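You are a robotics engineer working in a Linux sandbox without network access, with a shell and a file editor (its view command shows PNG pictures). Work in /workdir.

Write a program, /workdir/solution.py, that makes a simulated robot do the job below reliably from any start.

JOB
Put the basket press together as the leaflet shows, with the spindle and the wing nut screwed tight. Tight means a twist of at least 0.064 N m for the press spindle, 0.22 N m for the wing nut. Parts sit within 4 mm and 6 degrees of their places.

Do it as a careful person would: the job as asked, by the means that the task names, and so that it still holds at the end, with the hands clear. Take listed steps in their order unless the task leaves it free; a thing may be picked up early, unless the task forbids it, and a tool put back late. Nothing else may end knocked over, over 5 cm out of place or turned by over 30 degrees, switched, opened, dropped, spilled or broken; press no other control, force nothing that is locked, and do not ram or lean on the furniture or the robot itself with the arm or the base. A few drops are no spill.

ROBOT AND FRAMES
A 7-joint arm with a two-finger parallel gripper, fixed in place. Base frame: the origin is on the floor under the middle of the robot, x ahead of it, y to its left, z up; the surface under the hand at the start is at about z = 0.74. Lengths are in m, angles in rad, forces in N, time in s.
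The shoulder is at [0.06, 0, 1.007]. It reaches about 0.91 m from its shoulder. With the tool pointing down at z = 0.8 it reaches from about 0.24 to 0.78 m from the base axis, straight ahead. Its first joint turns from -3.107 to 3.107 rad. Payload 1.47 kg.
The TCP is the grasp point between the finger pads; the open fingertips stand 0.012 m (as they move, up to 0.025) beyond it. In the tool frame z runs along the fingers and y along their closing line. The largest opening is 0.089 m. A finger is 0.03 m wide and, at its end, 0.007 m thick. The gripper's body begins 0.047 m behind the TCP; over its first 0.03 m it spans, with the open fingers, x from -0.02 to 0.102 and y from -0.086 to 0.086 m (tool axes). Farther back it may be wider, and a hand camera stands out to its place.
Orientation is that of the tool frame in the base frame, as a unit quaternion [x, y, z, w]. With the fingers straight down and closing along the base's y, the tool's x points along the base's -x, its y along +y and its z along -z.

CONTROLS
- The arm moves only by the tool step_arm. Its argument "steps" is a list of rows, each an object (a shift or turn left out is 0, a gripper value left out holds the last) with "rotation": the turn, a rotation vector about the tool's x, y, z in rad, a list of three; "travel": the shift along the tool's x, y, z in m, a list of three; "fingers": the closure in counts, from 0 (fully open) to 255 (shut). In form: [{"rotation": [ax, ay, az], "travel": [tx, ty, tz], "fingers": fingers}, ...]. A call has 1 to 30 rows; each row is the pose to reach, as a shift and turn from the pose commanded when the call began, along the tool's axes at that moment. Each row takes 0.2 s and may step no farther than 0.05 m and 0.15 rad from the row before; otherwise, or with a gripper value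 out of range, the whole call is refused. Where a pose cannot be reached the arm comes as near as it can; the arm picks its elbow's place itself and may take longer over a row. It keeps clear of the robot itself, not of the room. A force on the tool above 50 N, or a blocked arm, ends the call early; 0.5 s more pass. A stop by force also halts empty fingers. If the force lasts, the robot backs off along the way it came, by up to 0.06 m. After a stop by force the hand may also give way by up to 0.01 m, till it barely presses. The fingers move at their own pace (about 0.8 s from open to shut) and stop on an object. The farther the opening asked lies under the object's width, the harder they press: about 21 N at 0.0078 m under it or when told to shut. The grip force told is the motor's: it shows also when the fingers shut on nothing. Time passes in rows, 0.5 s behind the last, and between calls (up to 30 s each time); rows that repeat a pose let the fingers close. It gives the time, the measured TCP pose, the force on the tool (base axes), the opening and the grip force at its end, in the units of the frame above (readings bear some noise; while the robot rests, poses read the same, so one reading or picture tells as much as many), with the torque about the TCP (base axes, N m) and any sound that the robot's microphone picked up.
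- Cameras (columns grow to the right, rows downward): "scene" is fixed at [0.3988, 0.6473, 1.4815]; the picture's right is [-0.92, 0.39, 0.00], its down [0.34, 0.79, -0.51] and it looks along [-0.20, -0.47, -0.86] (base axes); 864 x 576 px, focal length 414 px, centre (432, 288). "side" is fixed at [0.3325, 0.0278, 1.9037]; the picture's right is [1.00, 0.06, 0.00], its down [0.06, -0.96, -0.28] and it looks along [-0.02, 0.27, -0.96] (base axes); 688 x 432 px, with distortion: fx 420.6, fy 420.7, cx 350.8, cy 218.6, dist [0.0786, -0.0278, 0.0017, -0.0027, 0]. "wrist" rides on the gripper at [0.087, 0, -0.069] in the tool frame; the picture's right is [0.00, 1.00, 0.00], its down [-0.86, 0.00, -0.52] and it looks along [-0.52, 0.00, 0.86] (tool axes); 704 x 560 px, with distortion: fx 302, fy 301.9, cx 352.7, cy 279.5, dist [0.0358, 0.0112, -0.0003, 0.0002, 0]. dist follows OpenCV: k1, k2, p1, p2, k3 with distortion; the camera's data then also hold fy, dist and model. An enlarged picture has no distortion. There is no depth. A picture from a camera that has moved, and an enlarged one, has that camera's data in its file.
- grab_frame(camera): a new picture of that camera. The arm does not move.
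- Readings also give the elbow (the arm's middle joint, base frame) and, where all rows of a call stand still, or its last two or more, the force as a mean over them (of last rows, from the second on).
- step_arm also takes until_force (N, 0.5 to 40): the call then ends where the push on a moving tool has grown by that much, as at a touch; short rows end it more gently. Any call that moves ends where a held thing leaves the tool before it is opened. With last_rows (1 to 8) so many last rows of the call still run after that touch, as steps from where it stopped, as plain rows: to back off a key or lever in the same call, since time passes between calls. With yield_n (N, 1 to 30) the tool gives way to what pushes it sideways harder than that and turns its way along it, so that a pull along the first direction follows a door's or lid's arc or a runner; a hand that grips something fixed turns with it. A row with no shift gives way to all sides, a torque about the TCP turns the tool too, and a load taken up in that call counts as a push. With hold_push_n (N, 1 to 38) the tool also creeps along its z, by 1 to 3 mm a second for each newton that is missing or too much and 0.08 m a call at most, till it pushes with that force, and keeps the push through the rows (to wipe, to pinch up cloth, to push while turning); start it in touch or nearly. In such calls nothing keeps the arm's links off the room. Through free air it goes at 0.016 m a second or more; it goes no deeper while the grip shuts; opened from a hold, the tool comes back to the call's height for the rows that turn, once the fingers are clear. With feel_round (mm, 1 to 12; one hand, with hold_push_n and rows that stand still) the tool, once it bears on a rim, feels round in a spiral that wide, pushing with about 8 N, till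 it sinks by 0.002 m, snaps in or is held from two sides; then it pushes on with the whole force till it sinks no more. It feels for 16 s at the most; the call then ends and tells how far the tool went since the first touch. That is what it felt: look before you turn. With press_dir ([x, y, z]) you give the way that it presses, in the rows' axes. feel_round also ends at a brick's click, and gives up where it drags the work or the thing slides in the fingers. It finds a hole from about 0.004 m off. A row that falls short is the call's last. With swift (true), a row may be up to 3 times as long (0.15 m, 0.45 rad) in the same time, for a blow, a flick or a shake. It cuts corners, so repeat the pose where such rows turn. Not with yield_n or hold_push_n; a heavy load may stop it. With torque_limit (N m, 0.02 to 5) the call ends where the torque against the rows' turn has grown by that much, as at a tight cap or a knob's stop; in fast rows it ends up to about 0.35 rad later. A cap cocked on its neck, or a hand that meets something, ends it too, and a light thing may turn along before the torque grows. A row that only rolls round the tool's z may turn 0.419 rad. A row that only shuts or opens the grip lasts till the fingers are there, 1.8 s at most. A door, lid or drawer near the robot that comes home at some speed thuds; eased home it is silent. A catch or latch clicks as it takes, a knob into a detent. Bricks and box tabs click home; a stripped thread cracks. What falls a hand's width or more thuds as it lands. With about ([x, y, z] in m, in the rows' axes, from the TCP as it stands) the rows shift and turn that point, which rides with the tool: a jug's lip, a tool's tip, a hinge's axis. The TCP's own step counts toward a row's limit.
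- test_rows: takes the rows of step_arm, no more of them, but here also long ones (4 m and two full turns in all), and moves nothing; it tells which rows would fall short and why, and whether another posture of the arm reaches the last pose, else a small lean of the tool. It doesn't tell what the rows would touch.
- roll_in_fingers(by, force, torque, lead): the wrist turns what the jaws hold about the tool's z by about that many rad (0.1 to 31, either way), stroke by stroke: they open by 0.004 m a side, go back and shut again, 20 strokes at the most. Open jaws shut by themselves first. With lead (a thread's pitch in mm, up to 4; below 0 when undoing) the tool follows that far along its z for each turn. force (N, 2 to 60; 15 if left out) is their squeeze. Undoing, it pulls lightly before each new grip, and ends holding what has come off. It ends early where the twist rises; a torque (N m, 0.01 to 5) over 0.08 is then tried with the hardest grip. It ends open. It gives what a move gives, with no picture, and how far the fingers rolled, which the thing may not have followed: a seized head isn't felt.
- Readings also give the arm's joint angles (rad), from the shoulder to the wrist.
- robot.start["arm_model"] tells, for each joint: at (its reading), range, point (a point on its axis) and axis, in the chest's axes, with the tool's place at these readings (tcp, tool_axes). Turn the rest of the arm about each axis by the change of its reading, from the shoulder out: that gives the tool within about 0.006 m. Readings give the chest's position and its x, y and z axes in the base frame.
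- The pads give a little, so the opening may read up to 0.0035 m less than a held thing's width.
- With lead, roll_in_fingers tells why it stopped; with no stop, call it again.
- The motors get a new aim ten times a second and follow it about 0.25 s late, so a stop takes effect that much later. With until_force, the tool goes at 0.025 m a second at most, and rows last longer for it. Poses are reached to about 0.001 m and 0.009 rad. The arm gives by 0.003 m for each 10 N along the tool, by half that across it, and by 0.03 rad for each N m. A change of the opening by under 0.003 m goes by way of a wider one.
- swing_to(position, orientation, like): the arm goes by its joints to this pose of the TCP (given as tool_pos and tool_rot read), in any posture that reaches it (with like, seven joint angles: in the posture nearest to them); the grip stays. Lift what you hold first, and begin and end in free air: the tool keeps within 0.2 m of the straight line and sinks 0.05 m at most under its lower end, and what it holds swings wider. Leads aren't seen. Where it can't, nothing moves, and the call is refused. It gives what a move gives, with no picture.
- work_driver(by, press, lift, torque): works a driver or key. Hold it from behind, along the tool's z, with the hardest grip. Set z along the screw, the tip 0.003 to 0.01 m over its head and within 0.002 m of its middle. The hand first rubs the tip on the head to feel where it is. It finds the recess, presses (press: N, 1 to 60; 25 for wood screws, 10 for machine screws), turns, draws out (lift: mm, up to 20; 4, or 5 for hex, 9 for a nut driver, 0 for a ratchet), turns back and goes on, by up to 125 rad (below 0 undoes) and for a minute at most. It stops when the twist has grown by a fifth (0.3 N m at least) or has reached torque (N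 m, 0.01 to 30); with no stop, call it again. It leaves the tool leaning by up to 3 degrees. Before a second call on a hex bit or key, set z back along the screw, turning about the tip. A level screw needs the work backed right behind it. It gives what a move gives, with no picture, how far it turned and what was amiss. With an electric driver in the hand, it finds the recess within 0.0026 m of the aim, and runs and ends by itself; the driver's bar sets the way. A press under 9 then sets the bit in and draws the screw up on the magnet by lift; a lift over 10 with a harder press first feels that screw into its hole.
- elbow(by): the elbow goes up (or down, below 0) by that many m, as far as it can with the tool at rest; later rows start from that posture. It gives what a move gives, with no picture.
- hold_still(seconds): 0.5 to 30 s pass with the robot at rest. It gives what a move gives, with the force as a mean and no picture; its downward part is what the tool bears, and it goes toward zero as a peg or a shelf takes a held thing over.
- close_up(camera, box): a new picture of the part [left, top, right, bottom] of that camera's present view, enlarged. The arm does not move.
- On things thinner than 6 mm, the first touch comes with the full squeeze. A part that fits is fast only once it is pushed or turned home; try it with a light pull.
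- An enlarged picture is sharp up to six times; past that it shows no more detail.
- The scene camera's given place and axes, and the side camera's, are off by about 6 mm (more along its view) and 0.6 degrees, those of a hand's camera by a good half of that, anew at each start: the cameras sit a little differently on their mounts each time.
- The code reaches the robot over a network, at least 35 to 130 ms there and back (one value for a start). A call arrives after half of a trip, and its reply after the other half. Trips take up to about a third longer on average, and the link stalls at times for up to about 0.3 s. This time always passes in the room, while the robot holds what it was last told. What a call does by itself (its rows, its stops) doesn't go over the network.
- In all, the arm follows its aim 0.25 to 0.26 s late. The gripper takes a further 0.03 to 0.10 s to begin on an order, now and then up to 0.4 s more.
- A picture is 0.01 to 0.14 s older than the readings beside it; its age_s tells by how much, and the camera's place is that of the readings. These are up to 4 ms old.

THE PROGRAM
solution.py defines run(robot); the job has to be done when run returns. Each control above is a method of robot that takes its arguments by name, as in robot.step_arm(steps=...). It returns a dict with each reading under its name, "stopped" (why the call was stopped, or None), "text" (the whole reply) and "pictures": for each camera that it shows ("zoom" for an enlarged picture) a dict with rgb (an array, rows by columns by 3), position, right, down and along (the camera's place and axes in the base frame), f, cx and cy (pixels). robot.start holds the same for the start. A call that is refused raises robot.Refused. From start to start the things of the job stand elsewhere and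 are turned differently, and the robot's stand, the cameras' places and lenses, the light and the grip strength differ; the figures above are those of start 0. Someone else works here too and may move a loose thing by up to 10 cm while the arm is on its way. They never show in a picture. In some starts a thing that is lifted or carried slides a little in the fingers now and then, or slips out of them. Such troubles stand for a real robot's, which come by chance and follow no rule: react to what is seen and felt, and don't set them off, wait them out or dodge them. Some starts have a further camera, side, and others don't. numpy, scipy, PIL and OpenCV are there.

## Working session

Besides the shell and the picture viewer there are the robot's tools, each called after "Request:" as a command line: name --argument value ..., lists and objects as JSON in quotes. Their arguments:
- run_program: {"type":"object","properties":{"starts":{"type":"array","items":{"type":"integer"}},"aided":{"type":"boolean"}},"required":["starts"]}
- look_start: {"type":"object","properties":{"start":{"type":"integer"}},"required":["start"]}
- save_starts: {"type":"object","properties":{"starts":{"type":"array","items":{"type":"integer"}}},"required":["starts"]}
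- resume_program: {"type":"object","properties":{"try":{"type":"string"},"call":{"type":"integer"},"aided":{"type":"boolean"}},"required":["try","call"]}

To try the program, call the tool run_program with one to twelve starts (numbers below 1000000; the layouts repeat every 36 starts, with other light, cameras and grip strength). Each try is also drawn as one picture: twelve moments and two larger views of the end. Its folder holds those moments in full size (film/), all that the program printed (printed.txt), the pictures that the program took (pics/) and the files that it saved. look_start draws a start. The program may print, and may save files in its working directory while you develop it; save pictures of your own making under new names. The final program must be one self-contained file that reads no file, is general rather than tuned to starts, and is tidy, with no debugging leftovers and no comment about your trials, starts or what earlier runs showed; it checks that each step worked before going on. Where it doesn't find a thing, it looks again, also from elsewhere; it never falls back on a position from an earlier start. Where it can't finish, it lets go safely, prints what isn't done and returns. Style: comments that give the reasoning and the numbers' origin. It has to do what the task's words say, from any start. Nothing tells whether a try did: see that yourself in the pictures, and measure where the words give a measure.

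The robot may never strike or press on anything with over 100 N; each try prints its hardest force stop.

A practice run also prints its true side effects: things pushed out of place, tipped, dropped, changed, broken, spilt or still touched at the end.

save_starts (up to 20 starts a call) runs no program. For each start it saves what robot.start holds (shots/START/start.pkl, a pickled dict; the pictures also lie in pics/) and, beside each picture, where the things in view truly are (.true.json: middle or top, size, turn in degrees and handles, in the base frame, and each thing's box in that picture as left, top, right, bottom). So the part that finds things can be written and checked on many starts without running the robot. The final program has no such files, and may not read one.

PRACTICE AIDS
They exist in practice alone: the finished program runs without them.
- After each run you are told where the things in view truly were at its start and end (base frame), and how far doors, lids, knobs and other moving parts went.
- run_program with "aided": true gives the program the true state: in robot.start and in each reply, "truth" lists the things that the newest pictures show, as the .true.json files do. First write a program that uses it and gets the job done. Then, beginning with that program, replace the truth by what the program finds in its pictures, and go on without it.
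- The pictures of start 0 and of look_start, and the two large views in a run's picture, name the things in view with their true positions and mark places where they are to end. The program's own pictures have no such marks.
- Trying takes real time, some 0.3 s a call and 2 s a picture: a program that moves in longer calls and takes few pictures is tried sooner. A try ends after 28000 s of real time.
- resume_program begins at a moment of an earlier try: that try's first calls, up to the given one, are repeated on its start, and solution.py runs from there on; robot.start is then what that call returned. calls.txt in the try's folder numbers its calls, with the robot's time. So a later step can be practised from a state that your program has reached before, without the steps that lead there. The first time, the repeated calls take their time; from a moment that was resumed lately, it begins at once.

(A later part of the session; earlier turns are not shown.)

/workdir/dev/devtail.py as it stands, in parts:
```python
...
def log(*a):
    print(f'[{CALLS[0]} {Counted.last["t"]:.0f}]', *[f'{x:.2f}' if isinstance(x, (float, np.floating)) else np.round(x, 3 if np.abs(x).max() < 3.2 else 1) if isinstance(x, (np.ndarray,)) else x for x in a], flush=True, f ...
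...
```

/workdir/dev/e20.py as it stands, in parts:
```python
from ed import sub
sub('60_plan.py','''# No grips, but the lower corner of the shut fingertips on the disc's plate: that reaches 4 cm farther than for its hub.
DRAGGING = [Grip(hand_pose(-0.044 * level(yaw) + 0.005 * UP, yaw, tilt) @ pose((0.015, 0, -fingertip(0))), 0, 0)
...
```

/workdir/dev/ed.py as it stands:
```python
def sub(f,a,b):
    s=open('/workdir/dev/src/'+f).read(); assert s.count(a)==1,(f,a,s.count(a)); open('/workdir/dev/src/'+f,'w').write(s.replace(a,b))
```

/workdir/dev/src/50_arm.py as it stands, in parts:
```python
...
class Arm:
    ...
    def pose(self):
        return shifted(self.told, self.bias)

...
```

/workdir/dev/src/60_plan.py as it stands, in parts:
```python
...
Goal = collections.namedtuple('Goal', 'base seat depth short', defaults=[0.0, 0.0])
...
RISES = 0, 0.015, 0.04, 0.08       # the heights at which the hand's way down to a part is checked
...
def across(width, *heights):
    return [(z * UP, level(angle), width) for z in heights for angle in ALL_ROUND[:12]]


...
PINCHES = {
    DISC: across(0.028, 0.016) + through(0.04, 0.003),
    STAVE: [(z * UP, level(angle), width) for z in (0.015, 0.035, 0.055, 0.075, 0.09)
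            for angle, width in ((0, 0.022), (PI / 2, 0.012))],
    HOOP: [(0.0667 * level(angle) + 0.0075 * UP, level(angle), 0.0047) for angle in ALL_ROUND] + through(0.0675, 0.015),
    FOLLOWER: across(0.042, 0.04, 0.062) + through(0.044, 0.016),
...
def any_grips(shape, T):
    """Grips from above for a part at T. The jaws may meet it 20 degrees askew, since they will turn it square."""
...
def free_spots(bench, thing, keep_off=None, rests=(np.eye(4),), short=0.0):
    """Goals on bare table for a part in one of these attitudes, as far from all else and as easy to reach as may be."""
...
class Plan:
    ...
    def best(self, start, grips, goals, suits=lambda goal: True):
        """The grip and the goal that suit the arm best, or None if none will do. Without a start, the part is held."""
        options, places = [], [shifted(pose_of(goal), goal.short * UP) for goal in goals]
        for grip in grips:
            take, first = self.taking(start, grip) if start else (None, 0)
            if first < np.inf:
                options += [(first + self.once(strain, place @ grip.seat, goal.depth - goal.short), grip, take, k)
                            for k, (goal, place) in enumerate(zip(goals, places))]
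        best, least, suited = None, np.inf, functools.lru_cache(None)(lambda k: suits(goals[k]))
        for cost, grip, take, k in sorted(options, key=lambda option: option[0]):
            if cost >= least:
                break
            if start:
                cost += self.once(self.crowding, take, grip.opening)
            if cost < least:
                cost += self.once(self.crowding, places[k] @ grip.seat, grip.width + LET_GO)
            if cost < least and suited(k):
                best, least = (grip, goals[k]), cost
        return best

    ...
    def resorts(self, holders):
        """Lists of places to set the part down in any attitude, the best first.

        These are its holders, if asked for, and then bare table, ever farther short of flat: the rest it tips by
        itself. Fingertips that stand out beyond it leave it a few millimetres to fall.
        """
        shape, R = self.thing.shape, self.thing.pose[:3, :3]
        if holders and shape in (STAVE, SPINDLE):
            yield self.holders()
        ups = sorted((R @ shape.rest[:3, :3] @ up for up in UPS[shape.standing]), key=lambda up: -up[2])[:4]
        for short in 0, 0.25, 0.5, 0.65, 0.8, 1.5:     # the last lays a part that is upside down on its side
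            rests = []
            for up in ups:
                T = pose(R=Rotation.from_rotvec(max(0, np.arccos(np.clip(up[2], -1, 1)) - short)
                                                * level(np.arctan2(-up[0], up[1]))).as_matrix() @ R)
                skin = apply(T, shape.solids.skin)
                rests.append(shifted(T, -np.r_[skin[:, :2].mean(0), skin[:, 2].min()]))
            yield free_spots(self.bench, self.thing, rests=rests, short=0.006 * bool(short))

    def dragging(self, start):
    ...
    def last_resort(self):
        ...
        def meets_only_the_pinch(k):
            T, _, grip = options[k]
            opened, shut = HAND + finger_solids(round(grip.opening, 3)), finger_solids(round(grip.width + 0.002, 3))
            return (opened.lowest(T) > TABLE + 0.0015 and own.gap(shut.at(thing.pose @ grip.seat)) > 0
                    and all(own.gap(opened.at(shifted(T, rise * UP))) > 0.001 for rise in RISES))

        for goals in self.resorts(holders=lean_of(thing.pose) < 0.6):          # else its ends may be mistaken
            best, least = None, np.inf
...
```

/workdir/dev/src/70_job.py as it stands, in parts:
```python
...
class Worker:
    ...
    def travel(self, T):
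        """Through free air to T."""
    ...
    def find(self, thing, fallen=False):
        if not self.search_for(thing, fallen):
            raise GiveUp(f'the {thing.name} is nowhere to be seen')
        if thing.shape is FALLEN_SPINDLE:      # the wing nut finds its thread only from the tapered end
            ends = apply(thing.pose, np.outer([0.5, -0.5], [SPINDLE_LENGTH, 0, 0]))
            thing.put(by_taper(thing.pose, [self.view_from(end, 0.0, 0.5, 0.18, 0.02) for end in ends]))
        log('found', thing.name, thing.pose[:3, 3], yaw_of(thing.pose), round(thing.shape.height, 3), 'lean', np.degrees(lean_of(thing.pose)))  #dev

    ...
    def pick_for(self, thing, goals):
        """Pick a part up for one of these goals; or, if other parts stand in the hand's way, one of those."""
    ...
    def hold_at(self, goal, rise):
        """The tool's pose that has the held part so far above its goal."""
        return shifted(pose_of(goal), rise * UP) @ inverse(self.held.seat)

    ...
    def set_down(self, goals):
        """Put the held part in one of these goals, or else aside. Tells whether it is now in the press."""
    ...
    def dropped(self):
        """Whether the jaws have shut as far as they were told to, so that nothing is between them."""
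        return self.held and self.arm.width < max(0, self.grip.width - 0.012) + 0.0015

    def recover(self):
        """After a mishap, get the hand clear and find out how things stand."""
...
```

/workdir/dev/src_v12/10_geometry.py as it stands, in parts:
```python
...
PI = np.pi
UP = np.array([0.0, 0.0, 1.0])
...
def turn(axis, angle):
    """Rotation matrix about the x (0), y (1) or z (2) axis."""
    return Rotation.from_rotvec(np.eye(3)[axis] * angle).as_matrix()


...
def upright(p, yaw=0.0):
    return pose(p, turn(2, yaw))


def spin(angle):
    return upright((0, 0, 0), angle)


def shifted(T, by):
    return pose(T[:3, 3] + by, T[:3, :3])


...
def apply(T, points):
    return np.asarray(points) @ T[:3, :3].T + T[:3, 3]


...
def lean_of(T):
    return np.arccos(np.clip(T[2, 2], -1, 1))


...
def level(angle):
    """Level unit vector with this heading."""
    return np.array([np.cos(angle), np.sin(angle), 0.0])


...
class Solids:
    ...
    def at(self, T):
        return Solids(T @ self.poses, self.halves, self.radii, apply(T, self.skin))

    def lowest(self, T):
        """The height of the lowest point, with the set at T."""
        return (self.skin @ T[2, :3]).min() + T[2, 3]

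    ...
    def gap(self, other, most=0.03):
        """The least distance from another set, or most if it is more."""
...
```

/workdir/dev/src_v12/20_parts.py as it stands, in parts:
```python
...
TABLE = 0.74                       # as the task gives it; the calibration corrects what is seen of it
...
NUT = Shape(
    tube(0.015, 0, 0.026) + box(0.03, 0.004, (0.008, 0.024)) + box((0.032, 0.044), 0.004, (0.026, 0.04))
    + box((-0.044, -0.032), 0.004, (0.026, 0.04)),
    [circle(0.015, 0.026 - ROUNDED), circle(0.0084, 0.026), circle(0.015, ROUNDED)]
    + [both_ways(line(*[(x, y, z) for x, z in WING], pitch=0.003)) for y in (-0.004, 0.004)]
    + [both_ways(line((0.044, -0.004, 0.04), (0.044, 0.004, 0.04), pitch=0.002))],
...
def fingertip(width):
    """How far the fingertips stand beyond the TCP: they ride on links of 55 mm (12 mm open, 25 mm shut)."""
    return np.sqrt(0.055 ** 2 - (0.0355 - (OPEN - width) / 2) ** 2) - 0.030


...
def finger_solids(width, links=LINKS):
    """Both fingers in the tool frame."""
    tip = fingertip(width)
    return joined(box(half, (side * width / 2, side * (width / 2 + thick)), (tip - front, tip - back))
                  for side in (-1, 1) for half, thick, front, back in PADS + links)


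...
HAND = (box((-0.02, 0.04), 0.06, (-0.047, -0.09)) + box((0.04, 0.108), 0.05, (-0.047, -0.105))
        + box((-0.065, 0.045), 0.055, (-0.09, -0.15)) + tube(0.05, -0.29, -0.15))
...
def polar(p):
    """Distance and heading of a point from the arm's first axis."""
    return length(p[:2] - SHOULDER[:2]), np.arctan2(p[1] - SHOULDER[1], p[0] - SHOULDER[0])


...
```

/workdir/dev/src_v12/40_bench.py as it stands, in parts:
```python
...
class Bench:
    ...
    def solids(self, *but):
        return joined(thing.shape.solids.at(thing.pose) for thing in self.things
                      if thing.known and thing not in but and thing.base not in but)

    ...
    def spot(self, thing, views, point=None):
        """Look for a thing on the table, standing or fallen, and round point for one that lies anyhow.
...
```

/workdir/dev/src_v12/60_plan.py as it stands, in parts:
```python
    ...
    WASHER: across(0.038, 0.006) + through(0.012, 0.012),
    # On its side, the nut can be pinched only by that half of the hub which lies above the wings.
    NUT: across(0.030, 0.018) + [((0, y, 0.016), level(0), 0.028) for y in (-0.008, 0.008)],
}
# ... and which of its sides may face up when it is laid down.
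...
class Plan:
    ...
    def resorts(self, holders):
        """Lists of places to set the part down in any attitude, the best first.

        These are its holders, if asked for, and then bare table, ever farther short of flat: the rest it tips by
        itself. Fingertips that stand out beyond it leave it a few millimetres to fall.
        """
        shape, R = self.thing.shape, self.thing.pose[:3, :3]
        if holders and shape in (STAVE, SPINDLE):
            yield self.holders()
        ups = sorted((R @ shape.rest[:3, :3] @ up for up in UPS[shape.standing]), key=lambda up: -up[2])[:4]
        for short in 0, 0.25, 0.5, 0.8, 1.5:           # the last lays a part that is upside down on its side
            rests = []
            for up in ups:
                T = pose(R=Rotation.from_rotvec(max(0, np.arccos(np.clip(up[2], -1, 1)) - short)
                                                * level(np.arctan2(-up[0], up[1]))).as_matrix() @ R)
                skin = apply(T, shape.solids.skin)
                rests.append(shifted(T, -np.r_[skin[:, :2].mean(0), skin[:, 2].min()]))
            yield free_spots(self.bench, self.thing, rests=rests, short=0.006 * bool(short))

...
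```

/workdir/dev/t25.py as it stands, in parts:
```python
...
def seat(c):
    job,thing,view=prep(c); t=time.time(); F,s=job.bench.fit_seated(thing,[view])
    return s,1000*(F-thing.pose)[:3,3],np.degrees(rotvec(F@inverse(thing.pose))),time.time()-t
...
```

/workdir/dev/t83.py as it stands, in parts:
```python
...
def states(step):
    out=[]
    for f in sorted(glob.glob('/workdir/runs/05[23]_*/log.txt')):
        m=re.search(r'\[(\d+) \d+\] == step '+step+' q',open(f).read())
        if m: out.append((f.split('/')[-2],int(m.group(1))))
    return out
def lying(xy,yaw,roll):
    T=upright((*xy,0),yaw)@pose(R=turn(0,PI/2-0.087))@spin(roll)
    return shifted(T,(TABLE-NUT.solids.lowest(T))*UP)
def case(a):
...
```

```bash
cd /workdir; cut -c1-220 runs/059_start266/log.txt | grep -v "anyhow\|== \| way \|track wing"
```

```text
[516 997] found wing nut [0.389 0.134 0.754] -1.46 0.04 lean 88.17
[516 997] take wing nut [0.389 0.134 0.754] pick [ 0.368  0.385  0.768  1.518 -0.032 -0.    -0.   ] place [ 0.602  0.919  0.768 -0.063 -0.921 -0.     0.   ] None
[524 1032] gripped 26.60 [-0.838 -0.325  0.001] [-1.1, 0.2, 1.3] 27.90
[526 1036] !! step_arm ['stopped in row 7: the held thing left the tool; the commanded pose is now the measured one']
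[526 1036] MISHAP raise stopped in row 7: the held thing left the tool 14.00 [0.402 0.139 0.935] [0.1, -0.1, -0.6]
[536 1048] found wing nut [0.412 0.12  0.754] -1.26 0.04 lean 86.31
[536 1048] take wing nut [0.412 0.12  0.754] pick [ 0.384  0.333  0.768 -1.399  0.064  0.07   0.   ] place [ 0.606  1.623  0.768 -0.04   0.921  0.049 -0.   ] None
[544 1080] gripped 27.30 [-0.516  0.674  0.495] [-0.5, 0.3, 0.0] 27.90
[548 1090] in hand wing nut 0.40 [-2.758  0.148  1.373] [0.  7.7 0. ] 27.20
[559 1111] found wing nut [0.013 0.613 0.756] -1.84 0.04 lean 90.86
[559 1111] take wing nut [0.013 0.613 0.756] pick [ 0.618  1.668  0.77  -0.239 -0.015 -0.     0.   ] place [ 0.434  0.015  0.768 -0.158  0.921  0.    -0.   ] None
[567 1142] gripped 26.10 [ 0.436  0.196 -0.149] [-0.7, 0.0, 0.2] 27.80
[571 1153] in hand wing nut 0.58 [ 0.276 -0.468  0.917] [ 0.097 -2.735  0.283] 26.10
[582 1174] found wing nut [0.502 0.03  0.755] -2.99 0.04 lean 90.95
[582 1174] take wing nut [0.502 0.03  0.755] pick [ 0.444  0.097  0.768 -0.104 -0.017 -0.     0.   ] place [ 0.606  1.623  0.768 -0.059  0.921  0.    -0.   ] None
[590 1206] gripped 26.50 [-0.191  0.75   0.609] [0.0, -0.1, 0.3] 27.80
[594 1216] in hand wing nut 0.61 [ 0.552 -0.433  0.906] [ 0.028 -1.808 -0.692] 26.50
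[605 1238] found wing nut [0.007 0.599 0.755] -1.80 0.04 lean 90.46
[605 1238] take wing nut [0.007 0.599 0.755] pick [ 0.603  1.68   0.769 -0.145 -0.008  0.     0.   ] place [ 0.606  1.623  0.768 -0.087  0.921 -0.    -0.   ] None
[613 1268] gripped 25.90 [-0.321 -0.366  0.113] [0.5, 0.1, -0.2] 27.90
[616 1272] in hand wing nut 0.62 [-0.297 -0.194  0.792] [0.016 0.331 0.177] 25.90
[627 1294] found wing nut [0.007 0.609 0.755] -1.76 0.04 lean 90.59
[627 1294] take wing nut [0.007 0.609 0.755] pick [ 0.611  1.679  0.769 -0.039 -0.01  -0.    -0.   ] place [ 0.596  1.133  0.768 -0.017  0.921 -0.     0.   ] None
[635 1326] gripped 26.90 [ 0.735 -0.261  1.039] [-0.9, -0.2, 0.3] 28.10
[638 1331] in hand wing nut 0.68 [0.253 0.24  1.441] [ 0.026 -1.11  -1.485] 26.90
[649 1352] found wing nut [0.297 0.552 0.755] -2.19 0.04 lean 89.50
[649 1352] take wing nut [0.297 0.552 0.755] pick [ 0.6    1.187  0.769  0.015  0.009 -0.     0.   ] place [ 0.597  1.133  0.768  0.068  0.921 -0.     0.   ] None
[657 1385] gripped 26.20 [ 0.683  0.13  -0.   ] [-0.3, -0.9, 0.2] 27.80
[660 1389] in hand wing nut 0.65 [-0.393  0.068  0.172] [0.123 0.102 0.064] 26.20
[671 1410] found wing nut [0.296 0.551 0.755] -2.20 0.04 lean 89.46
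[671 1410] take wing nut [0.296 0.551 0.755] pick [ 0.6    1.188  0.769  0.002  0.009 -0.     0.   ] place [ 0.597  1.133  0.768  0.057  0.921 -0.     0.   ] None
[677 1440] gripped 26.80 [1.053 0.179 0.087] [1.1, 0.6, 0.1] 28.20
[680 1444] in hand wing nut 0.64 [-0.428  0.113  1.4  ] [ 0.075 -2.657  0.802] 26.80
[691 1465] found wing nut [0.308 0.555 0.754] 1.16 0.04 lean 88.49
[691 1465] take wing nut [0.308 0.555 0.754] pick [0.606 1.171 0.769 0.159 0.026 0.    0.   ] place [0.597 1.134 0.768 0.196 0.921 0.    0.   ] None
[698 1498] gripped 26.50 [ 0.525 -0.611  0.726] [1.4, -0.8, 0.9] 28.00
[701 1501] in hand wing nut 0.63 [ 0.154 -0.83   0.424] [-0.09  -2.355  0.21 ] 26.50
[712 1522] found wing nut [0.294 0.548 0.755] -2.03 0.04 lean 88.57
[712 1522] take wing nut [0.294 0.548 0.755] pick [0.593 1.188 0.769 0.192 0.025 0.    0.   ] place [ 0.433  0.015  0.768 -0.205  0.921  0.    -0.   ] None
[720 1553] gripped 26.60 [ 0.686 -0.213 -0.768] [0.4, -0.2, 0.2] 27.70
[723 1561] in hand wing nut 0.60 [ 0.456 -0.804  1.146] [-0.089 -2.418 -0.141] 26.60
[729 1574] swing from [-1.77   0.988  1.382  2.379 -0.079  0.723 -0.136] [-1.962  0.846  2.019  1.929  0.126  1.292  0.286]
[730 1577] swung to [-0.038  0.218  0.009  1.084 -0.002  1.84   0.   ] None
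[736 1590] found wing nut [0.499 0.022 0.755] 2.85 0.04 lean 90.58
[736 1590] take wing nut [0.499 0.022 0.755] pick [ 0.442  0.079  0.769 -0.186 -0.01   0.    -0.   ] place [ 0.434  0.015  0.768 -0.122  0.921 -0.    -0.   ] None
[744 1617] gripped 26.00 [-0.169 -0.555 -0.359] [-0.7, 0.0, 0.0] 28.20
[747 1620] in hand wing nut 0.62 [ 0.23  -0.177  0.116] [-0.003 -0.081  0.39 ] 26.00
[758 1642] found wing nut [0.503 0.022 0.754] -2.89 0.04 lean 91.18
[758 1642] take wing nut [0.503 0.022 0.754] pick [ 0.444  0.08   0.768 -0.043 -0.021 -0.     0.   ] place [ 0.595  1.134  0.768 -0.05   0.921 -0.    -0.   ] None
[763 1670] gripped 26.30 [-0.304 -0.328 -0.349] [-0.4, -0.9, 0.5] 27.80
[766 1678] in hand wing nut 0.63 [-1.094 -0.309 -0.251] [0.  4.4 0.8] 26.30
[768 1679] in hand wing nut 0.65 [-0.067  0.087  0.039] [ 0.093 -0.028  0.028] 26.30
[779 1700] found wing nut [0.294 0.543 0.755] -2.02 0.04 lean 91.39
[779 1700] take wing nut [0.294 0.543 0.755] pick [ 0.593  1.186  0.768 -0.14  -0.024  0.    -0.   ] place [ 0.606  1.623  0.768 -0.053  0.921 -0.    -0.   ] None
[787 1729] gripped 26.30 [ 0.385 -0.406 -0.107] [0.2, -0.3, 0.3] 27.90
[790 1733] in hand wing nut 0.59 [-0.676 -0.171 -0.705] [0.148 2.182 0.368] 26.30
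[801 1754] found wing nut [0.013 0.602 0.755] -1.81 0.04 lean 89.66
[801 1754] take wing nut [0.013 0.602 0.755] pick [ 0.605  1.671  0.768 -0.159  0.006 -0.     0.   ] place [ 0.435  0.015  0.768 -0.074  0.921 -0.     0.   ] None
[809 1783] gripped 26.20 [-0.128  0.323 -0.145] [-0.7, 0.5, -0.9] 27.60
[813 1794] in hand wing nut 0.56 [-0.168 -0.519  0.094] [ 0.235 -0.897  1.091] 26.20
[821 1810] swing from [-1.466  0.855  1.866  2.049 -0.616  1.429 -1.421] [-1.319  0.67   1.967  1.496 -0.44   1.857 -1.466]
[822 1813] swung to [ 0.098  0.213  0.023  1.094 -0.005  1.833  0.003] None
[826 1818] found wing nut [0.497 0.024 0.755] 2.89 0.04 lean 90.82
[826 1818] take wing nut [0.497 0.024 0.755] pick [ 0.438  0.086  0.769 -0.078 -0.014 -0.     0.   ] place [ 0.606  1.623  0.768 -0.045  0.921  0.    -0.   ] None
[834 1848] gripped 26.90 [-0.275 -0.346 -0.113] [-1.1, 0.3, -0.1] 27.60
[838 1858] in hand wing nut 0.70 [0.131 0.292 1.517] [-0.065 -0.831 -1.513] 26.90
[849 1879] found wing nut [0.014 0.611 0.754] -1.36 0.04 lean 89.42
[849 1879] take wing nut [0.014 0.611 0.754] pick [ 0.613  1.667  0.768 -0.043  0.01   0.     0.   ] place [ 0.607  1.623  0.768  0.002  0.921  0.    -0.   ] None
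[857 1907] gripped 26.40 [ 0.144 -0.419 -0.369] [-0.2, 1.1, 0.8] 27.80
[860 1911] in hand wing nut 0.66 [-0.48  -0.664 -0.294] [0.033 1.734 0.861] 26.40
[871 1932] found wing nut [0.007 0.598 0.755] -1.78 0.04 lean 90.90
[871 1932] take wing nut [0.007 0.598 0.755] pick [ 0.601  1.681  0.769 -0.059 -0.016 -0.    -0.   ] place [ 0.607  1.623  0.768 -0.002  0.921 -0.     0.   ] None
[879 1963] gripped 27.00 [-0.235 -0.531  0.033] [0.2, -0.7, 1.3] 28.00
[882 1967] in hand wing nut 0.69 [ 0.499 -0.018  0.49 ] [ 0.257  0.035 -0.629] 27.00
[893 1988] found wing nut [0.007 0.612 0.754] -1.36 0.04 lean 91.09
[893 1988] take wing nut [0.007 0.612 0.754] pick [ 0.613  1.678  0.768  0.121 -0.019  0.    -0.   ] place [ 0.598  1.134  0.768  0.142  0.921 -0.    -0.   ] None
[901 2017] gripped 26.20 [0.254 0.823 0.08 ] [0.3, 0.6, 0.5] 27.80
[903 2020] !! step_arm ['hardest press of base, trunk or arm so far: 35 N', 'stopped in row 10: the held thing left the tool; the commanded pose is now the measured one']
[903 2020] MISHAP raise stopped in row 10: the held thing left the tool 14.10 [0.202 0.588 0.813] [3.6, -1.4, -0.7]
[914 2037] found wing nut [0.088 0.614 0.754] -1.20 0.04 lean 89.65
[914 2037] take wing nut [0.088 0.614 0.754] pick [0.611 1.545 0.768 0.231 0.006 0.    0.   ] place [ 0.597  1.134  0.768  0.119  0.921  0.    -0.   ] None
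[922 2070] gripped 26.20 [-0.399 -0.17  -0.127] [-0.1, 0.5, 0.6] 28.00
[925 2074] in hand wing nut 0.62 [-0.842 -0.667 -0.151] [0.043 2.151 0.377] 26.20
[936 2095] found wing nut [0.293 0.538 0.755] -2.22 0.04 lean 90.82
[936 2095] take wing nut [0.293 0.538 0.755] pick [ 0.586  1.185  0.769 -0.039 -0.014 -0.    -0.   ] place [0.596 1.133 0.768 0.013 0.921 0.    0.   ] None
[944 2124] gripped 25.90 [ 0.84   0.286 -0.218] [0.4, -0.5, 0.3] 28.20
[947 2127] in hand wing nut 0.66 [-0.335  0.009  0.727] [ 0.096  0.487 -0.077] 25.90
[958 2148] found wing nut [0.3   0.547 0.755] -2.20 0.04 lean 90.67
[958 2148] take wing nut [0.3   0.547 0.755] pick [ 0.598  1.179  0.768 -0.048 -0.012  0.     0.   ] place [ 0.596  1.133  0.768 -0.003  0.921 -0.     0.   ] None
[964 2176] gripped 25.80 [-0.271 -0.134  0.037] [-0.8, -0.9, 0.6] 27.50
[967 2179] in hand wing nut 0.65 [-0.476  0.044  0.208] [0.242 0.331 0.017] 25.80
[978 2201] found wing nut [0.301 0.551 0.755] -1.92 0.04 lean 91.33
[978 2201] take wing nut [0.301 0.551 0.755] pick [ 0.6    1.18   0.768  0.062 -0.023  0.    -0.   ] place [ 0.597  1.134  0.768  0.108  0.921 -0.     0.   ] None
[986 2231] gripped 25.90 [-0.586  0.309 -0.   ] [0.3, -0.2, -0.7] 28.00
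[989 2235] in hand wing nut 0.64 [-0.404 -0.374  0.481] [-0.266 -1.75  -0.5  ] 25.90
[1000 2255] found wing nut [0.299 0.55  0.754] -1.70 0.04 lean 90.26
[1000 2255] take wing nut [0.299 0.55  0.754] pick [ 0.598  1.182  0.768  0.133 -0.005 -0.     0.   ] place [0.598 1.134 0.768 0.181 0.921 0.    0.   ] None
[1008 2286] gripped 25.90 [0.341 0.179 0.998] [0.4, 0.4, -0.2] 27.50
[1011 2290] in hand wing nut 0.64 [-0.096 -0.455 -0.572] [0.115 1.848 0.556] 25.90
[1022 2311] found wing nut [0.292 0.538 0.755] -2.18 0.04 lean 91.74
[1022 2311] take wing nut [0.292 0.538 0.755] pick [ 0.585  1.187  0.769  0.047 -0.03   0.    -0.   ] place [ 0.597  1.134  0.768  0.1    0.921 -0.     0.   ] None
[1030 2341] gripped 26.80 [ 0.114 -0.196  0.433] [0.2, 0.4, 1.3] 28.00
[1033 2345] in hand wing nut 0.67 [0.552 0.287 0.41 ] [ 0.128 -1.34  -1.773] 26.80
[1044 2366] found wing nut [0.298 0.563 0.754] -1.87 0.04 lean 89.89
[1044 2366] take wing nut [0.298 0.563 0.754] pick [ 0.614  1.192  0.768 -0.18   0.002  0.    -0.   ] place [ 0.606  1.623  0.768 -0.088  0.921  0.    -0.   ] None
[1050 2394] gripped 26.50 [ 0.256 -0.242  0.337] [0.7, -0.9, -0.2] 27.60
[1053 2398] in hand wing nut 0.64 [-0.344 -0.258 -0.262] [-0.055  2.132  0.516] 26.50
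[1064 2419] found wing nut [-0.007  0.601  0.767] 1.61 0.04 lean 128.17
[1064 2419] take wing nut [-0.007  0.601  0.767] pick [ 0.606  1.708  0.777 -0.095 -0.316  0.     0.   ] place [ 0.606  1.616  0.771 -0.004  0.921 -0.     0.   ] None
[1072 2448] gripped 26.10 [ 0.426  0.208 -0.378] [0.4, 0.0, 0.3] 27.40
[1075 2451] in hand wing nut 0.61 [-0.132 -0.296  1.068] [-0.1    0.147  0.086] 26.10
[1086 2473] found wing nut [0.015 0.61  0.754] -1.11 0.04 lean 89.87
[1086 2473] take wing nut [0.015 0.61  0.754] pick [ 0.609  1.664  0.768  0.21   0.002 -0.     0.   ] place [0.599 1.134 0.768 0.216 0.921 0.    0.   ] None
[1092 2502] gripped 26.50 [ 0.292 -0.308  0.707] [0.2, 0.5, 0.1] 28.00
[1095 2506] in hand wing nut 0.60 [-0.53  -0.639 -0.315] [0.072 1.956 0.514] 26.50
[1106 2527] found wing nut [0.294 0.541 0.753] -1.49 0.04 lean 88.81
[1106 2527] take wing nut [0.294 0.541 0.753] pick [ 0.587  1.184  0.767  0.238  0.021  0.    -0.   ] place [ 0.434  0.016  0.768 -0.165  0.921  0.    -0.   ] None
[1112 2556] gripped 26.20 [0.518 0.285 0.218] [0.7, -0.2, 0.4] 28.20
[1115 2564] in hand wing nut 0.62 [-0.946 -0.611 -0.974] [0.  3.8 1.4] 26.20
[1117 2566] in hand wing nut 0.58 [ 0.2    0.154 -0.549] [0.049 1.876 0.608] 26.20
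[1123 2578] swing from [-1.738  1.34   1.44   2.239 -0.525  0.962  0.185] [-1.688  1.101  2.014  1.806 -0.164  1.422  0.494]
[1124 2581] swung to [-0.023  0.216 -0.009  1.087  0.     1.836 -0.003] None
[1130 2594] found wing nut [0.492 0.024 0.755] 3.03 0.04 lean 90.78
[1130 2594] take wing nut [0.492 0.024 0.755] pick [ 0.436  0.085  0.769 -0.262 -0.014 -0.    -0.   ] place [ 0.433  0.016  0.768 -0.192  0.921  0.    -0.   ] None
[1138 2622] gripped 26.20 [-0.196  0.128  0.098] [-0.4, -0.4, 1.3] 28.00
[1141 2625] in hand wing nut 0.58 [ 0.331 -0.481 -0.028] [ 0.226 -0.169 -0.161] 26.20
[1152 2647] found wing nut [0.495 0.027 0.754] 3.08 0.04 lean 91.10
[1152 2647] take wing nut [0.495 0.027 0.754] pick [ 0.441  0.09   0.768 -0.414 -0.019  0.    -0.   ] place [ 0.597  1.134  0.768  0.113  0.921 -0.     0.   ] None
[1157 2674] gripped 25.90 [-0.466  0.03  -0.287] [-0.2, 0.3, -0.3] 27.80
[1160 2682] in hand wing nut 0.63 [-1.894 -0.3   -0.566] [-0.   6.5  1.2] 25.90
[1162 2683] in hand wing nut 0.63 [ 0.025  0.    -0.139] [-0.038 -0.     0.035] 25.90
[1173 2704] found wing nut [0.292 0.546 0.753] -1.69 0.04 lean 90.32
```

```bash
cd /workdir/dev; cp src_v12/60_plan.py src/60_plan.py; cp src_v12/70_job.py src/70_job.py; python3 - <<'E'
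from ed import sub
sub('60_plan.py', '''    # On its side, the nut can be pinched only by that half of the hub which lies above the wings.
    NUT: across(0.030, 0.018) + [((0, y, 0.016), level(0), 0.028) for y in (-0.008, 0.008)],
''', '''    # On its side, the nut is moved with a finger between its wings, and raised by that half of the hub which lies
    # above them. There the fingertips have to rest on the wings, or the hub's curve squeezes it out.
    NUT: across(0.030, 0.018) + [(0.013 * UP, UP, 0.026), *(((0, y, 0.016), level(0), 0.028) for y in (-0.006, 0.006))],
''')
sub('60_plan.py', '''        for short in 0, 0.25, 0.5, 0.8, 1.5:           # the last lays a part that is upside down on its side
''', '''        # The last leaves a part on its side, or lays it so. The nut is too tall to right itself from 0.8 rad.
        for short in (0, 0.25, 0.5, 1.5) if shape is NUT else (0, 0.25, 0.5, 0.8, 1.5):
''')
sub('60_plan.py', '''            yield free_spots(self.bench, self.thing, rests=rests, short=0.006 * bool(short))
''', '''            spots = free_spots(self.bench, self.thing, rests=rests, short=0.006 * bool(short))
            # From its side, the hand can raise the nut far enough only if the wings point away from the robot.
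            yield [spot for spot in spots if shape is not NUT or short < 1
                   or spot.seat[:3, 2] @ level(polar(spot.seat[:3, 3])[1]) > 0.2]
''')
sub('60_plan.py', '''            opened, shut = HAND + finger_solids(round(grip.opening, 3)), finger_solids(round(grip.width + 0.002, 3))
            return (opened.lowest(T) > TABLE + 0.0015 and own.gap(shut.at(thing.pose @ grip.seat)) > 0
                    and all(own.gap(opened.at(shifted(T, rise * UP))) > 0.001 for rise in RISES))
''', '''            opened, shut = HAND + finger_solids(round(grip.opening, 3)), finger_solids(round(grip.width + 0.002, 3))
            given = thing.pose @ grip.seat @ pose(-0.0012 * UP)        # so far the arm gives under a touch of 4 N
            return (opened.lowest(T) > TABLE + 0.0015 and own.gap(shut.at(given)) > 0
                    and all(own.gap(opened.at(shifted(T, rise * UP))) > 0.0004 for rise in RISES))
''')
E
cat > x15.py <<'E'

def experiment(job, goal):
    b, arm, nut = job.bench, job.arm, job.bench.nut
    job.find(nut, fallen=True)
    held = 0
    for k in range(6):
        if lean_of(nut.pose) < 0.1: print('upright'); break
        try:
            was = nut.pose
            job.pick_for(nut, [])
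            if job.grip.width == 0.028 and held < 2:
                job.travel(job.hold_at(job.goal, 0.04)); print('held' if not job.dropped() else 'lost'); held += 1
                job.goal = Goal(None, was)
            job.set_down([]); print('moved', job.grip.width, np.degrees(lean_of(nut.pose)))
        except Mishap as m:
            print(m); log('MISHAP', m); job.recover()
E
python3 build.py dev 054_start266 509 x=x15.py; timeout 100 python3 - <<'E'
from t83 import *
S=states('the wing nut')
for s in S[:4]: print(case((s,0)))
E
```

```text
2373 lines
(False, '052_start232 d 0.24 r 0.53 axis -2.6: [wing nut w26 tilt 0.09->0.09 lean 1.48] [wing nut w26 tilt 0.09->0.09 lean 1.48] [wing nut w26 tilt 0.09->0.09 lean 1.48] [wing nut w26 tilt 0.09->0.09 lean 1.48] [wing nut w26 tilt 0.09->0.09 lean 1.48] LOOP 22s')
(False, '052_start233 d 0.26 r 0.53 axis 1.1: [wing nut w26 tilt 0.09->0.09 lean 1.48] [wing nut w26 tilt 0.09->0.09 lean 1.48] [wing nut w26 tilt 0.09->0.09 lean 1.48] [wing nut w26 tilt 0.09->0.09 lean 1.48] [wing nut w26 tilt 0.09->0.09 lean 1.48] LOOP 19s')
(False, '052_start234 d 0.19 r 0.59 axis 0.8: [wing nut w26 tilt 0.09->0.09 lean 1.48] [wing nut w26 tilt 0.09->0.09 lean 1.48] [wing nut w26 tilt 0.09->0.09 lean 1.48] [wing nut w26 tilt 0.09->0.09 lean 1.48] [wing nut w26 tilt 0.09->0.09 lean 1.48] LOOP 19s')
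(False, '052_start235 d 0.42 r 0.67 axis -0.2: [wing nut w26 tilt 0.09->0.09 lean 1.48] [wing nut w26 tilt 0.09->0.09 lean 1.48] [wing nut w26 tilt 0.09->0.09 lean 1.48] [wing nut w26 tilt 0.09->0.09 lean 1.48] [wing nut w26 tilt 0.09->0.09 lean 1.48] LOOP 21s')
```

```bash
cd /workdir/dev; cat > t84.py <<'E'
from t83 import *
T0=lying((0.55,0),PI/2,0.235)
own=NUT.solids.at(T0)
for y in (0.008,0.007,0.0065,0.006):
    PINCHES[NUT]=[((0,s*y,0.016),level(0),0.028) for s in (-1,1)]
    R=[]
    for grip in any_grips(NUT,T0):
        if grip.cost>0.33: continue
        T=T0@grip.skew@grip.seat
        if PI-lean_of(T)>0.26: continue
        opened, shut = HAND + finger_solids(round(grip.opening, 3)), finger_solids(round(grip.width + 0.002, 3))
        R.append((own.gap(shut.at(T0@grip.seat@pose(-0.0012*UP))), min(own.gap(opened.at(shifted(T,r*UP))) for r in RISES), grip.cost, grip.opening, PI-lean_of(T), apply(grip.seat,fingertip(.028)*UP)[1]))
    print(y, np.array(sorted(R,key=lambda r:-r[0])[:3]).round(4))
E
python3 t84.py
```

```text
0.008 [[0.001 0.002 0.24  0.045 0.244 0.005]
 [0.001 0.002 0.32  0.037 0.244 0.005]
 [0.001 0.002 0.24  0.045 0.244 0.005]]
0.007 [[0.001 0.001 0.24  0.045 0.244 0.004]
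 [0.001 0.001 0.32  0.037 0.244 0.004]
 [0.001 0.001 0.24  0.045 0.244 0.004]]
0.0065 [[0.001 0.001 0.24  0.045 0.244 0.004]
 [0.001 0.    0.32  0.037 0.244 0.004]
 [0.001 0.001 0.24  0.045 0.244 0.004]]
0.006 [[ 0.     0.     0.24   0.045  0.244  0.003]
 [ 0.    -0.001  0.32   0.037  0.244  0.003]
 [ 0.     0.     0.24   0.045  0.244  0.003]]
```

```bash
cd /workdir/dev; python3 - <<'E'
from ed import sub
sub('60_plan.py', '''    NUT: across(0.030, 0.018) + [(0.013 * UP, UP, 0.026), *(((0, y, 0.016), level(0), 0.028) for y in (-0.006, 0.006))],
''', '''    NUT: [*across(0.030, 0.018), (0.013 * UP, UP, 0.026),
          *(((0, side * 0.0063, 0.016), level(0), 0.028) for side in (-1, 1))],
''')
E
python3 build.py dev 054_start266 509 x=x15.py; timeout 100 python3 - <<'E'
from t83 import *
S=states('the wing nut')
for s in S[:4]: print(case((s,0)))
E
```

```text
2374 lines
(True, '052_start232 d 0.24 r 0.53 axis -2.6: [wing nut w26 tilt 0.09->0.09 lean 1.48] [wing nut w28 tilt 0.24->1.07 lean 0.50] 9s')
(True, '052_start233 d 0.26 r 0.53 axis 1.1: [wing nut w28 tilt 0.24->1.07 lean 0.50] 4s')
(True, '052_start234 d 0.19 r 0.59 axis 0.8: [wing nut w28 tilt 0.24->1.07 lean 0.50] 3s')
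(True, '052_start235 d 0.42 r 0.67 axis -0.2: [wing nut w28 tilt 0.24->1.07 lean 0.50] 5s')
```

Request:
resume_program --try "054_start266" --call 509

```text
start 266: the program crashed; ended at 1271 s after 110 calls; force stops 0; side effects: none; picture: runs/060_start266/film.png
truly, at the start (base frame, m): press pan middle [0.491, 0.251, 0.773], turned -48.0 degrees; oak stave middle [0.094, 0.479, 0.801], turned -58.0 degrees; oak stave middle [0.119, 0.44, 0.801], turned -58.0 degrees; oak stave middle [0.143, 0.401, 0.801], turned -58.0 degrees; oak stave middle [0.168, 0.362, 0.801], turned -58.0 degrees; oak stave middle [0.193, 0.323, 0.801], turned -58.0 degrees; oak stave middle [0.217, 0.284, 0.801], turned -58.0 degrees; oak stave middle [0.148, 0.513, 0.801], turned -58.0 degrees; oak stave middle [0.173, 0.474, 0.801], turned -58.0 degrees; oak stave middle [0.198, 0.435, 0.801], turned -58.0 degrees; oak stave middle [0.222, 0.396, 0.801], turned -58.0 degrees; oak stave middle [0.247, 0.358, 0.801], turned -58.0 degrees; oak stave middle [0.272, 0.319, 0.801], turned -58.0 degrees; press hoop middle [0.372, 0.536, 0.747], turned -14.0 degrees; drain disc middle [0.83, 0.063, 0.752], turned 119.0 degrees; press follower middle [0.706, 0.154, 0.777], turned 35.0 degrees
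truly, at the end (base frame, m): press pan middle [0.491, 0.251, 0.773], turned -48.0 degrees; oak stave middle [0.452, 0.216, 0.84], turned 132.0 degrees; oak stave middle [0.51, 0.198, 0.84], turned -168.0 degrees; oak stave middle [0.538, 0.211, 0.84], turned -138.0 degrees; oak stave middle [0.516, 0.316, 0.84], turned 162.0 degrees; oak stave middle [0.559, 0.27, 0.84], turned -78.0 degrees; oak stave middle [0.543, 0.298, 0.84], turned 132.0 degrees; oak stave middle [0.437, 0.245, 0.84], turned -78.0 degrees; oak stave middle [0.478, 0.199, 0.84], turned 162.0 degrees; oak stave middle [0.438, 0.276, 0.84], turned -108.0 degrees; oak stave middle [0.456, 0.303, 0.84], turned -138.0 degrees; oak stave middle [0.485, 0.317, 0.84], turned -168.0 degrees; oak stave middle [0.556, 0.237, 0.84], turned -108.0 degrees; press hoop middle [0.498, 0.26, 0.887], turned -47.0 degrees; press follower middle [0.498, 0.257, 0.846], turned 78.0 degrees; pressing block middle [0.497, 0.257, 0.916], turned -67.0 degrees
moved 0.026 89.97893444955704
held
moved 0.028 90.73953569058318
stopped in row 1: the held thing left the tool
held
moved 0.028 91.07507615475808
stopped in row 3: the held thing left the tool
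Traceback (most recent call last):
  File "solution.py", line 2307, in run
    if resumed(job): return  #dev
       ~~~~~~~^^^^^
  File "solution.py", line 2358, in resumed
    experiment(job, goal); return True
    ~~~~~~~~~~^^^^^^^^^^^
  File "solution.py", line 2368, in experiment
    job.pick_for(nut, [])
    ~~~~~~~~~~~~^^^^^^^^^
  File "solution.py", line 1863, in pick_for
    return self.pick(plan.thing, *leg)
           ~~~~~~~~~^^^^^^^^^^^^^^^^^^
  File "solution.py", line 1828, in pick
    self.take(thing, grip)
    ~~~~~~~~~^^^^^^^^^^^^^
  File "solution.py", line 1798, in take
    if not self.track(whole, arm.look()):
           ~~~~~~~~~~^^^^^^^^^^^^^^^^^^^
  File "solution.py", line 1696, in track
    T, support = self.bench.fit(thing, thing.pose, [view], 0.005)
                 ~~~~~~~~~~~~~~^^^^^^^^^^^^^^^^^^^^^^^^^^^^^^^^^^
  File "solution.py", line 885, in fit
    shape, others = self.whole(thing), self.solids(thing)
                    ~~~~~~~~~~^^^^^^^
  File "solution.py", line 875, in whole
    shape = copy.copy(thing.shape)
                      ^^^^^^^^^^^
AttributeError: 'Arm' object has no attribute 'shape'
```

```bash
cd /workdir; cut -c1-220 runs/060_start266/log.txt | grep -v "anyhow\|== \| way \|track wing"
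```

```text
[516 997] found wing nut [0.389 0.134 0.755] -1.46 0.04 lean 88.40
[516 997] take wing nut [0.389 0.134 0.755] pick [ 0.368  0.385  0.769  1.517 -0.028 -0.    -0.   ] place [ 0.435  0.057  0.77   0.274 -0.071 -0.     0.   ] None
[524 1033] gripped 26.90 [-0.641 -0.367  0.386] [0.1, -0.7, 0.3] 27.90
[527 1038] in hand wing nut 0.62 [14.8 -0.6  2.2] [ -0.2 -51.   -2.7] 26.10
[529 1046] in hand wing nut 0.60 [-0.68   0.162 -0.085] [ 0.4  4.3 -0.1] 26.10
[539 1063] found wing nut [0.296 0.513 0.754] 1.29 0.04 lean 89.98
[539 1063] take wing nut [0.296 0.513 0.754] pick [ 0.57   1.113  0.782 -1.333 -0.064 -0.    -0.   ] place [ 0.576  0.903  0.775 -0.114 -0.037 -1.071  0.   ] None
[547 1091] gripped 26.90 [0.935 1.476 2.606] [-0.4, 0.3, 5.3] 28.00
[551 1098] in hand wing nut 0.88 [-0.853 -0.54   0.862] [-0.039  1.708  0.171] 26.40
[561 1119] found wing nut [0.298 0.516 0.754] -2.03 0.04 lean 90.74
[561 1119] take wing nut [0.298 0.516 0.754] pick [ 0.579  1.112  0.781 -1.332 -0.246  0.068  0.   ] place [ 0.574  0.984  0.775  0.221 -0.14  -1.022 -0.   ] None
[569 1146] gripped 26.60 [ 1.2 -0.3  3.4] [-0.4, -1.8, 9.8] 27.80
[571 1148] !! step_arm ['stopped in row 1: the held thing left the tool; the commanded pose is now the measured one']
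[571 1148] MISHAP stopped in row 1: the held thing left the tool
[581 1165] found wing nut [0.295 0.517 0.753] 1.09 0.04 lean 89.89
[581 1165] take wing nut [0.295 0.517 0.753] pick [ 0.578  1.119  0.781 -1.345 -0.254 -0.     0.   ] place [ 0.41   0.047  0.774  0.1   -0.148 -1.076  0.   ] None
[589 1194] gripped 26.10 [-0.389  0.043  2.523] [-0.8, -1.4, 7.2] 27.20
[593 1209] in hand wing nut 0.90 [-1.367 -0.488  1.501] [0.1   1.293 0.257] 26.10
[603 1230] found wing nut [0.296 0.517 0.754] -2.06 0.04 lean 91.08
[603 1230] take wing nut [0.296 0.517 0.754] pick [ 0.579  1.116  0.781 -1.35  -0.256  0.068 -0.   ] place [ 0.411  0.05   0.775  0.087 -0.146 -1.028 -0.   ] None
[611 1258] gripped 26.20 [ 1.3 -0.   3.2] [0.0, -0.5, 11.2] 27.30
[613 1261] !! step_arm ['stopped in row 3: the held thing left the tool; the commanded pose is now the measured one']
[613 1261] MISHAP stopped in row 3: the held thing left the tool
[616 1262] take wing nut [0.297 0.516 0.825] pick [ 0.579  1.114  0.852 -1.346 -0.255  0.068  0.   ] place [ 0.411  0.05   0.775  0.089 -0.146 -1.032  0.   ] None
```

```bash
cd /workdir/dev; cp src_v12/60_plan.py src/60_plan.py; python3 - <<'E'
from ed import sub
sub('60_plan.py', '''    # On its side, the nut can be pinched only by that half of the hub which lies above the wings.
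    NUT: across(0.030, 0.018) + [((0, y, 0.016), level(0), 0.028) for y in (-0.008, 0.008)],
''', '''    # On its side, the nut is moved with a finger between its wings, and raised by the half of the hub above them.
    NUT: [*across(0.030, 0.018), (0.013 * UP, UP, 0.026), *(((0, y, 0.016), level(0), 0.028) for y in (-0.008, 0.008))],
''')
sub('60_plan.py', '''        for short in 0, 0.25, 0.5, 0.8, 1.5:           # the last lays a part that is upside down on its side
''', '''        # The last leaves a part on its side, or lays it so. The tall nut rights itself from under 0.65 rad only.
        for short in (0, 0.25, 0.55, 1.5) if shape is NUT else (0, 0.25, 0.5, 0.8, 1.5):
''')
sub('60_plan.py', '''            yield free_spots(self.bench, self.thing, rests=rests, short=0.006 * bool(short))
''', '''            spots = free_spots(self.bench, self.thing, rests=rests, short=0.006 * bool(short))
            # From its side, the hand can raise the nut far enough only if the wings point away from the robot.
            yield [spot for spot in spots if shape is not NUT or short < 1
                   or spot.seat[:3, 2] @ level(polar(spot.seat[:3, 3])[1]) > 0.2]
''')
E
cat > t85.py <<'E'
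from t83 import *
import t83
S=states('the wing nut')
def lying(xy,yaw,roll):
    T=upright((*xy,0),yaw)@pose(R=turn(0,PI/2+0.015))@spin(roll)
    return shifted(T,(TABLE-NUT.solids.lowest(T))*UP)
t83.lying=lying
with mp.Pool(2) as p:
    for r in p.map(case,[(s,0) for s in S[:14]],1): print(r)
E
OMP_NUM_THREADS=1 OPENBLAS_NUM_THREADS=1 timeout 200 python3 t85.py
```

```text
(True, '052_start232 d 0.24 r 0.53 axis -2.6: [wing nut w26 tilt 0.01->1.02 lean 0.55] 6s')
(True, '052_start233 d 0.26 r 0.53 axis 1.1: [wing nut w26 tilt 0.01->1.02 lean 0.55] 4s')
(True, '052_start234 d 0.19 r 0.59 axis 0.8: [wing nut w26 tilt 0.01->1.02 lean 0.55] 4s')
(True, '052_start235 d 0.42 r 0.67 axis -0.2: [wing nut w26 tilt 0.01->1.02 lean 0.55] 5s')
(False, '052_start236 d 0.16 r 0.58 axis 2.1: NONE 2s')
(True, '052_start237 d 0.15 r 0.45 axis -2.5: [wing nut w26 tilt 0.01->1.02 lean 0.55] 4s')
(True, '052_start238 d 0.23 r 0.55 axis 2.1: [wing nut w26 tilt 0.01->1.02 lean 0.55] 4s')
(True, '052_start239 d 0.20 r 0.44 axis 0.8: [wing nut w26 tilt 0.01->1.02 lean 0.55] 4s')
(True, '052_start240 d 0.16 r 0.54 axis -2.3: [wing nut w26 tilt 0.01->1.02 lean 0.55] 4s')
(True, '052_start241 d 0.29 r 0.36 axis 1.1: [wing nut w26 tilt 0.01->1.02 lean 0.55] 4s')
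(True, '052_start242 d 0.17 r 0.55 axis -2.0: [wing nut w26 tilt 0.01->1.02 lean 0.55] 4s')
(True, '052_start243 d 0.20 r 0.53 axis 0.7: [wing nut w26 tilt 0.02->1.02 lean 0.55] 6s')
(True, '053_start235 d 0.17 r 0.60 axis 2.0: [wing nut w26 tilt 0.01->1.02 lean 0.55] 4s')
(True, '053_start244 d 0.25 r 0.56 axis 2.4: [wing nut w26 tilt 0.01->1.02 lean 0.55] 5s')
```

```bash
cd /workdir/dev; python3 - <<'E'
from ed import sub
sub('60_plan.py', '''            if cost >= least:
                break
            if start:
''', '''            if cost >= least:
                break
            if self.thing.shape is NUT and abs((places[k] @ grip.seat)[2, 1]) > 0.4:
                continue                       # let go with one finger under it, it ends on its side
            if start:
''')
E
OMP_NUM_THREADS=1 OPENBLAS_NUM_THREADS=1 timeout 200 python3 t85.py; python3 build.py final; python3 lint.py; cp -r src src_v13; cp ../solution.py final_v13.py; diff final_v12.py final_v13.py
```

```text
(True, '052_start232 d 0.24 r 0.53 axis -2.6: [wing nut w26 tilt 0.01->0.07 lean 1.50] [wing nut w28 tilt 0.23->1.05 lean 0.55] 12s')
(True, '052_start233 d 0.26 r 0.53 axis 1.1: [wing nut w28 tilt 0.23->1.05 lean 0.55] 5s')
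(True, '052_start234 d 0.19 r 0.59 axis 0.8: [wing nut w28 tilt 0.23->1.05 lean 0.55] 4s')
(True, '052_start235 d 0.42 r 0.67 axis -0.2: [wing nut w28 tilt 0.23->1.05 lean 0.55] 6s')
(False, '052_start236 d 0.16 r 0.58 axis 2.1: NONE 2s')
(True, '052_start237 d 0.15 r 0.45 axis -2.5: [wing nut w26 tilt 0.07->0.10 lean 1.50] [wing nut w28 tilt 0.23->1.05 lean 0.55] 9s')
(True, '052_start238 d 0.23 r 0.55 axis 2.1: [wing nut w28 tilt 0.23->1.05 lean 0.55] 5s')
(True, '052_start239 d 0.20 r 0.44 axis 0.8: [wing nut w28 tilt 0.23->1.05 lean 0.55] 4s')
(True, '052_start240 d 0.16 r 0.54 axis -2.3: [wing nut w28 tilt 0.23->1.05 lean 0.55] 5s')
(True, '052_start241 d 0.29 r 0.36 axis 1.1: [wing nut w28 tilt 0.23->1.05 lean 0.55] 4s')
(True, '052_start242 d 0.17 r 0.55 axis -2.0: [wing nut w28 tilt 0.27->0.91 lean 0.55] 4s')
(True, '052_start243 d 0.20 r 0.53 axis 0.7: [wing nut w26 tilt 0.02->0.07 lean 1.50] [wing nut w28 tilt 0.23->1.05 lean 0.55] 11s')
(True, '053_start235 d 0.17 r 0.60 axis 2.0: [wing nut w26 tilt 0.63->0.63 lean 1.50] [wing nut w28 tilt 0.23->1.05 lean 0.55] 8s')
(True, '053_start244 d 0.25 r 0.56 axis 2.4: [wing nut w26 tilt 0.01->0.07 lean 1.50] [wing nut w28 tilt 0.23->1.05 lean 0.55] 10s')
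2270 lines
unused def run
undefined set()
2270
1131a1132
>         self.cramped = False           # whether a move has fallen short in this posture
1165a1167
>                 self.cramped = True
1206c1208
<         """A wrist that is bent backward may come forward by half a turn of the forearm, and then meets its stop.
---
>         """Bring the arm back to its usual posture by the joints, high above everything, if it has left that.
1208,1209c1210,1212
<         So an empty hand is brought back to the usual posture by the joints, high above everything; a hand
<         that holds something only when it has come to that.
---
>         Where two joints' axes line up, the upper arm or the forearm may come out of it turned half round; a
>         wrist that is bent backward is about to. Then a joint soon meets its stop. With something in the hand,
>         the arm swings only when it has come to that.
1211,1212c1214,1217
<         joints = self.reply['joint angles']
<         if (any if empty else all)([abs(joints[4]) > PI / 2, joints[5] < 0.2]):
---
>         joints, heading = self.reply['joint angles'], polar(self.pose[:3, 3])[1]
>         shoulder = max(abs(joints[0] - heading), abs(joints[2])) > PI / 2
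>         wrist = [abs(joints[4]) > PI / 2, joints[5] < 0.2]
>         if self.cramped or all(wrist) or empty and (shoulder or any(wrist)):
1214c1219
<             heading = polar(self.pose[:3, 3])[1]
---
>             self.cramped = False
1355,1356c1360,1361
<     # On its side, the nut can be pinched only by that half of the hub which lies above the wings.
<     NUT: across(0.030, 0.018) + [((0, y, 0.016), level(0), 0.028) for y in (-0.008, 0.008)],
---
>     # On its side, the nut is moved with a finger between its wings, and raised by the half of the hub above them.
>     NUT: [*across(0.030, 0.018), (0.013 * UP, UP, 0.026), *(((0, y, 0.016), level(0), 0.028) for y in (-0.008, 0.008))],
1502a1508,1509
>             if self.thing.shape is NUT and abs((places[k] @ grip.seat)[2, 1]) > 0.4:
>                 continue                       # let go with one finger under it, it ends on its side
1542c1549,1550
<         for short in 0, 0.25, 0.5, 0.8, 1.5:           # the last lays a part that is upside down on its side
---
>         # The last leaves a part on its side, or lays it so. The tall nut rights itself from under 0.65 rad only.
>         for short in (0, 0.25, 0.55, 1.5) if shape is NUT else (0, 0.25, 0.5, 0.8, 1.5):
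1549c1557,1560
<             yield free_spots(self.bench, self.thing, rests=rests, short=0.006 * bool(short))
---
>             spots = free_spots(self.bench, self.thing, rests=rests, short=0.006 * bool(short))
>             # From its side, the hand can raise the nut far enough only if the wings point away from the robot.
>             yield [spot for spot in spots if shape is not NUT or short < 1
>                    or spot.seat[:3, 2] @ level(polar(spot.seat[:3, 3])[1]) > 0.2]
```

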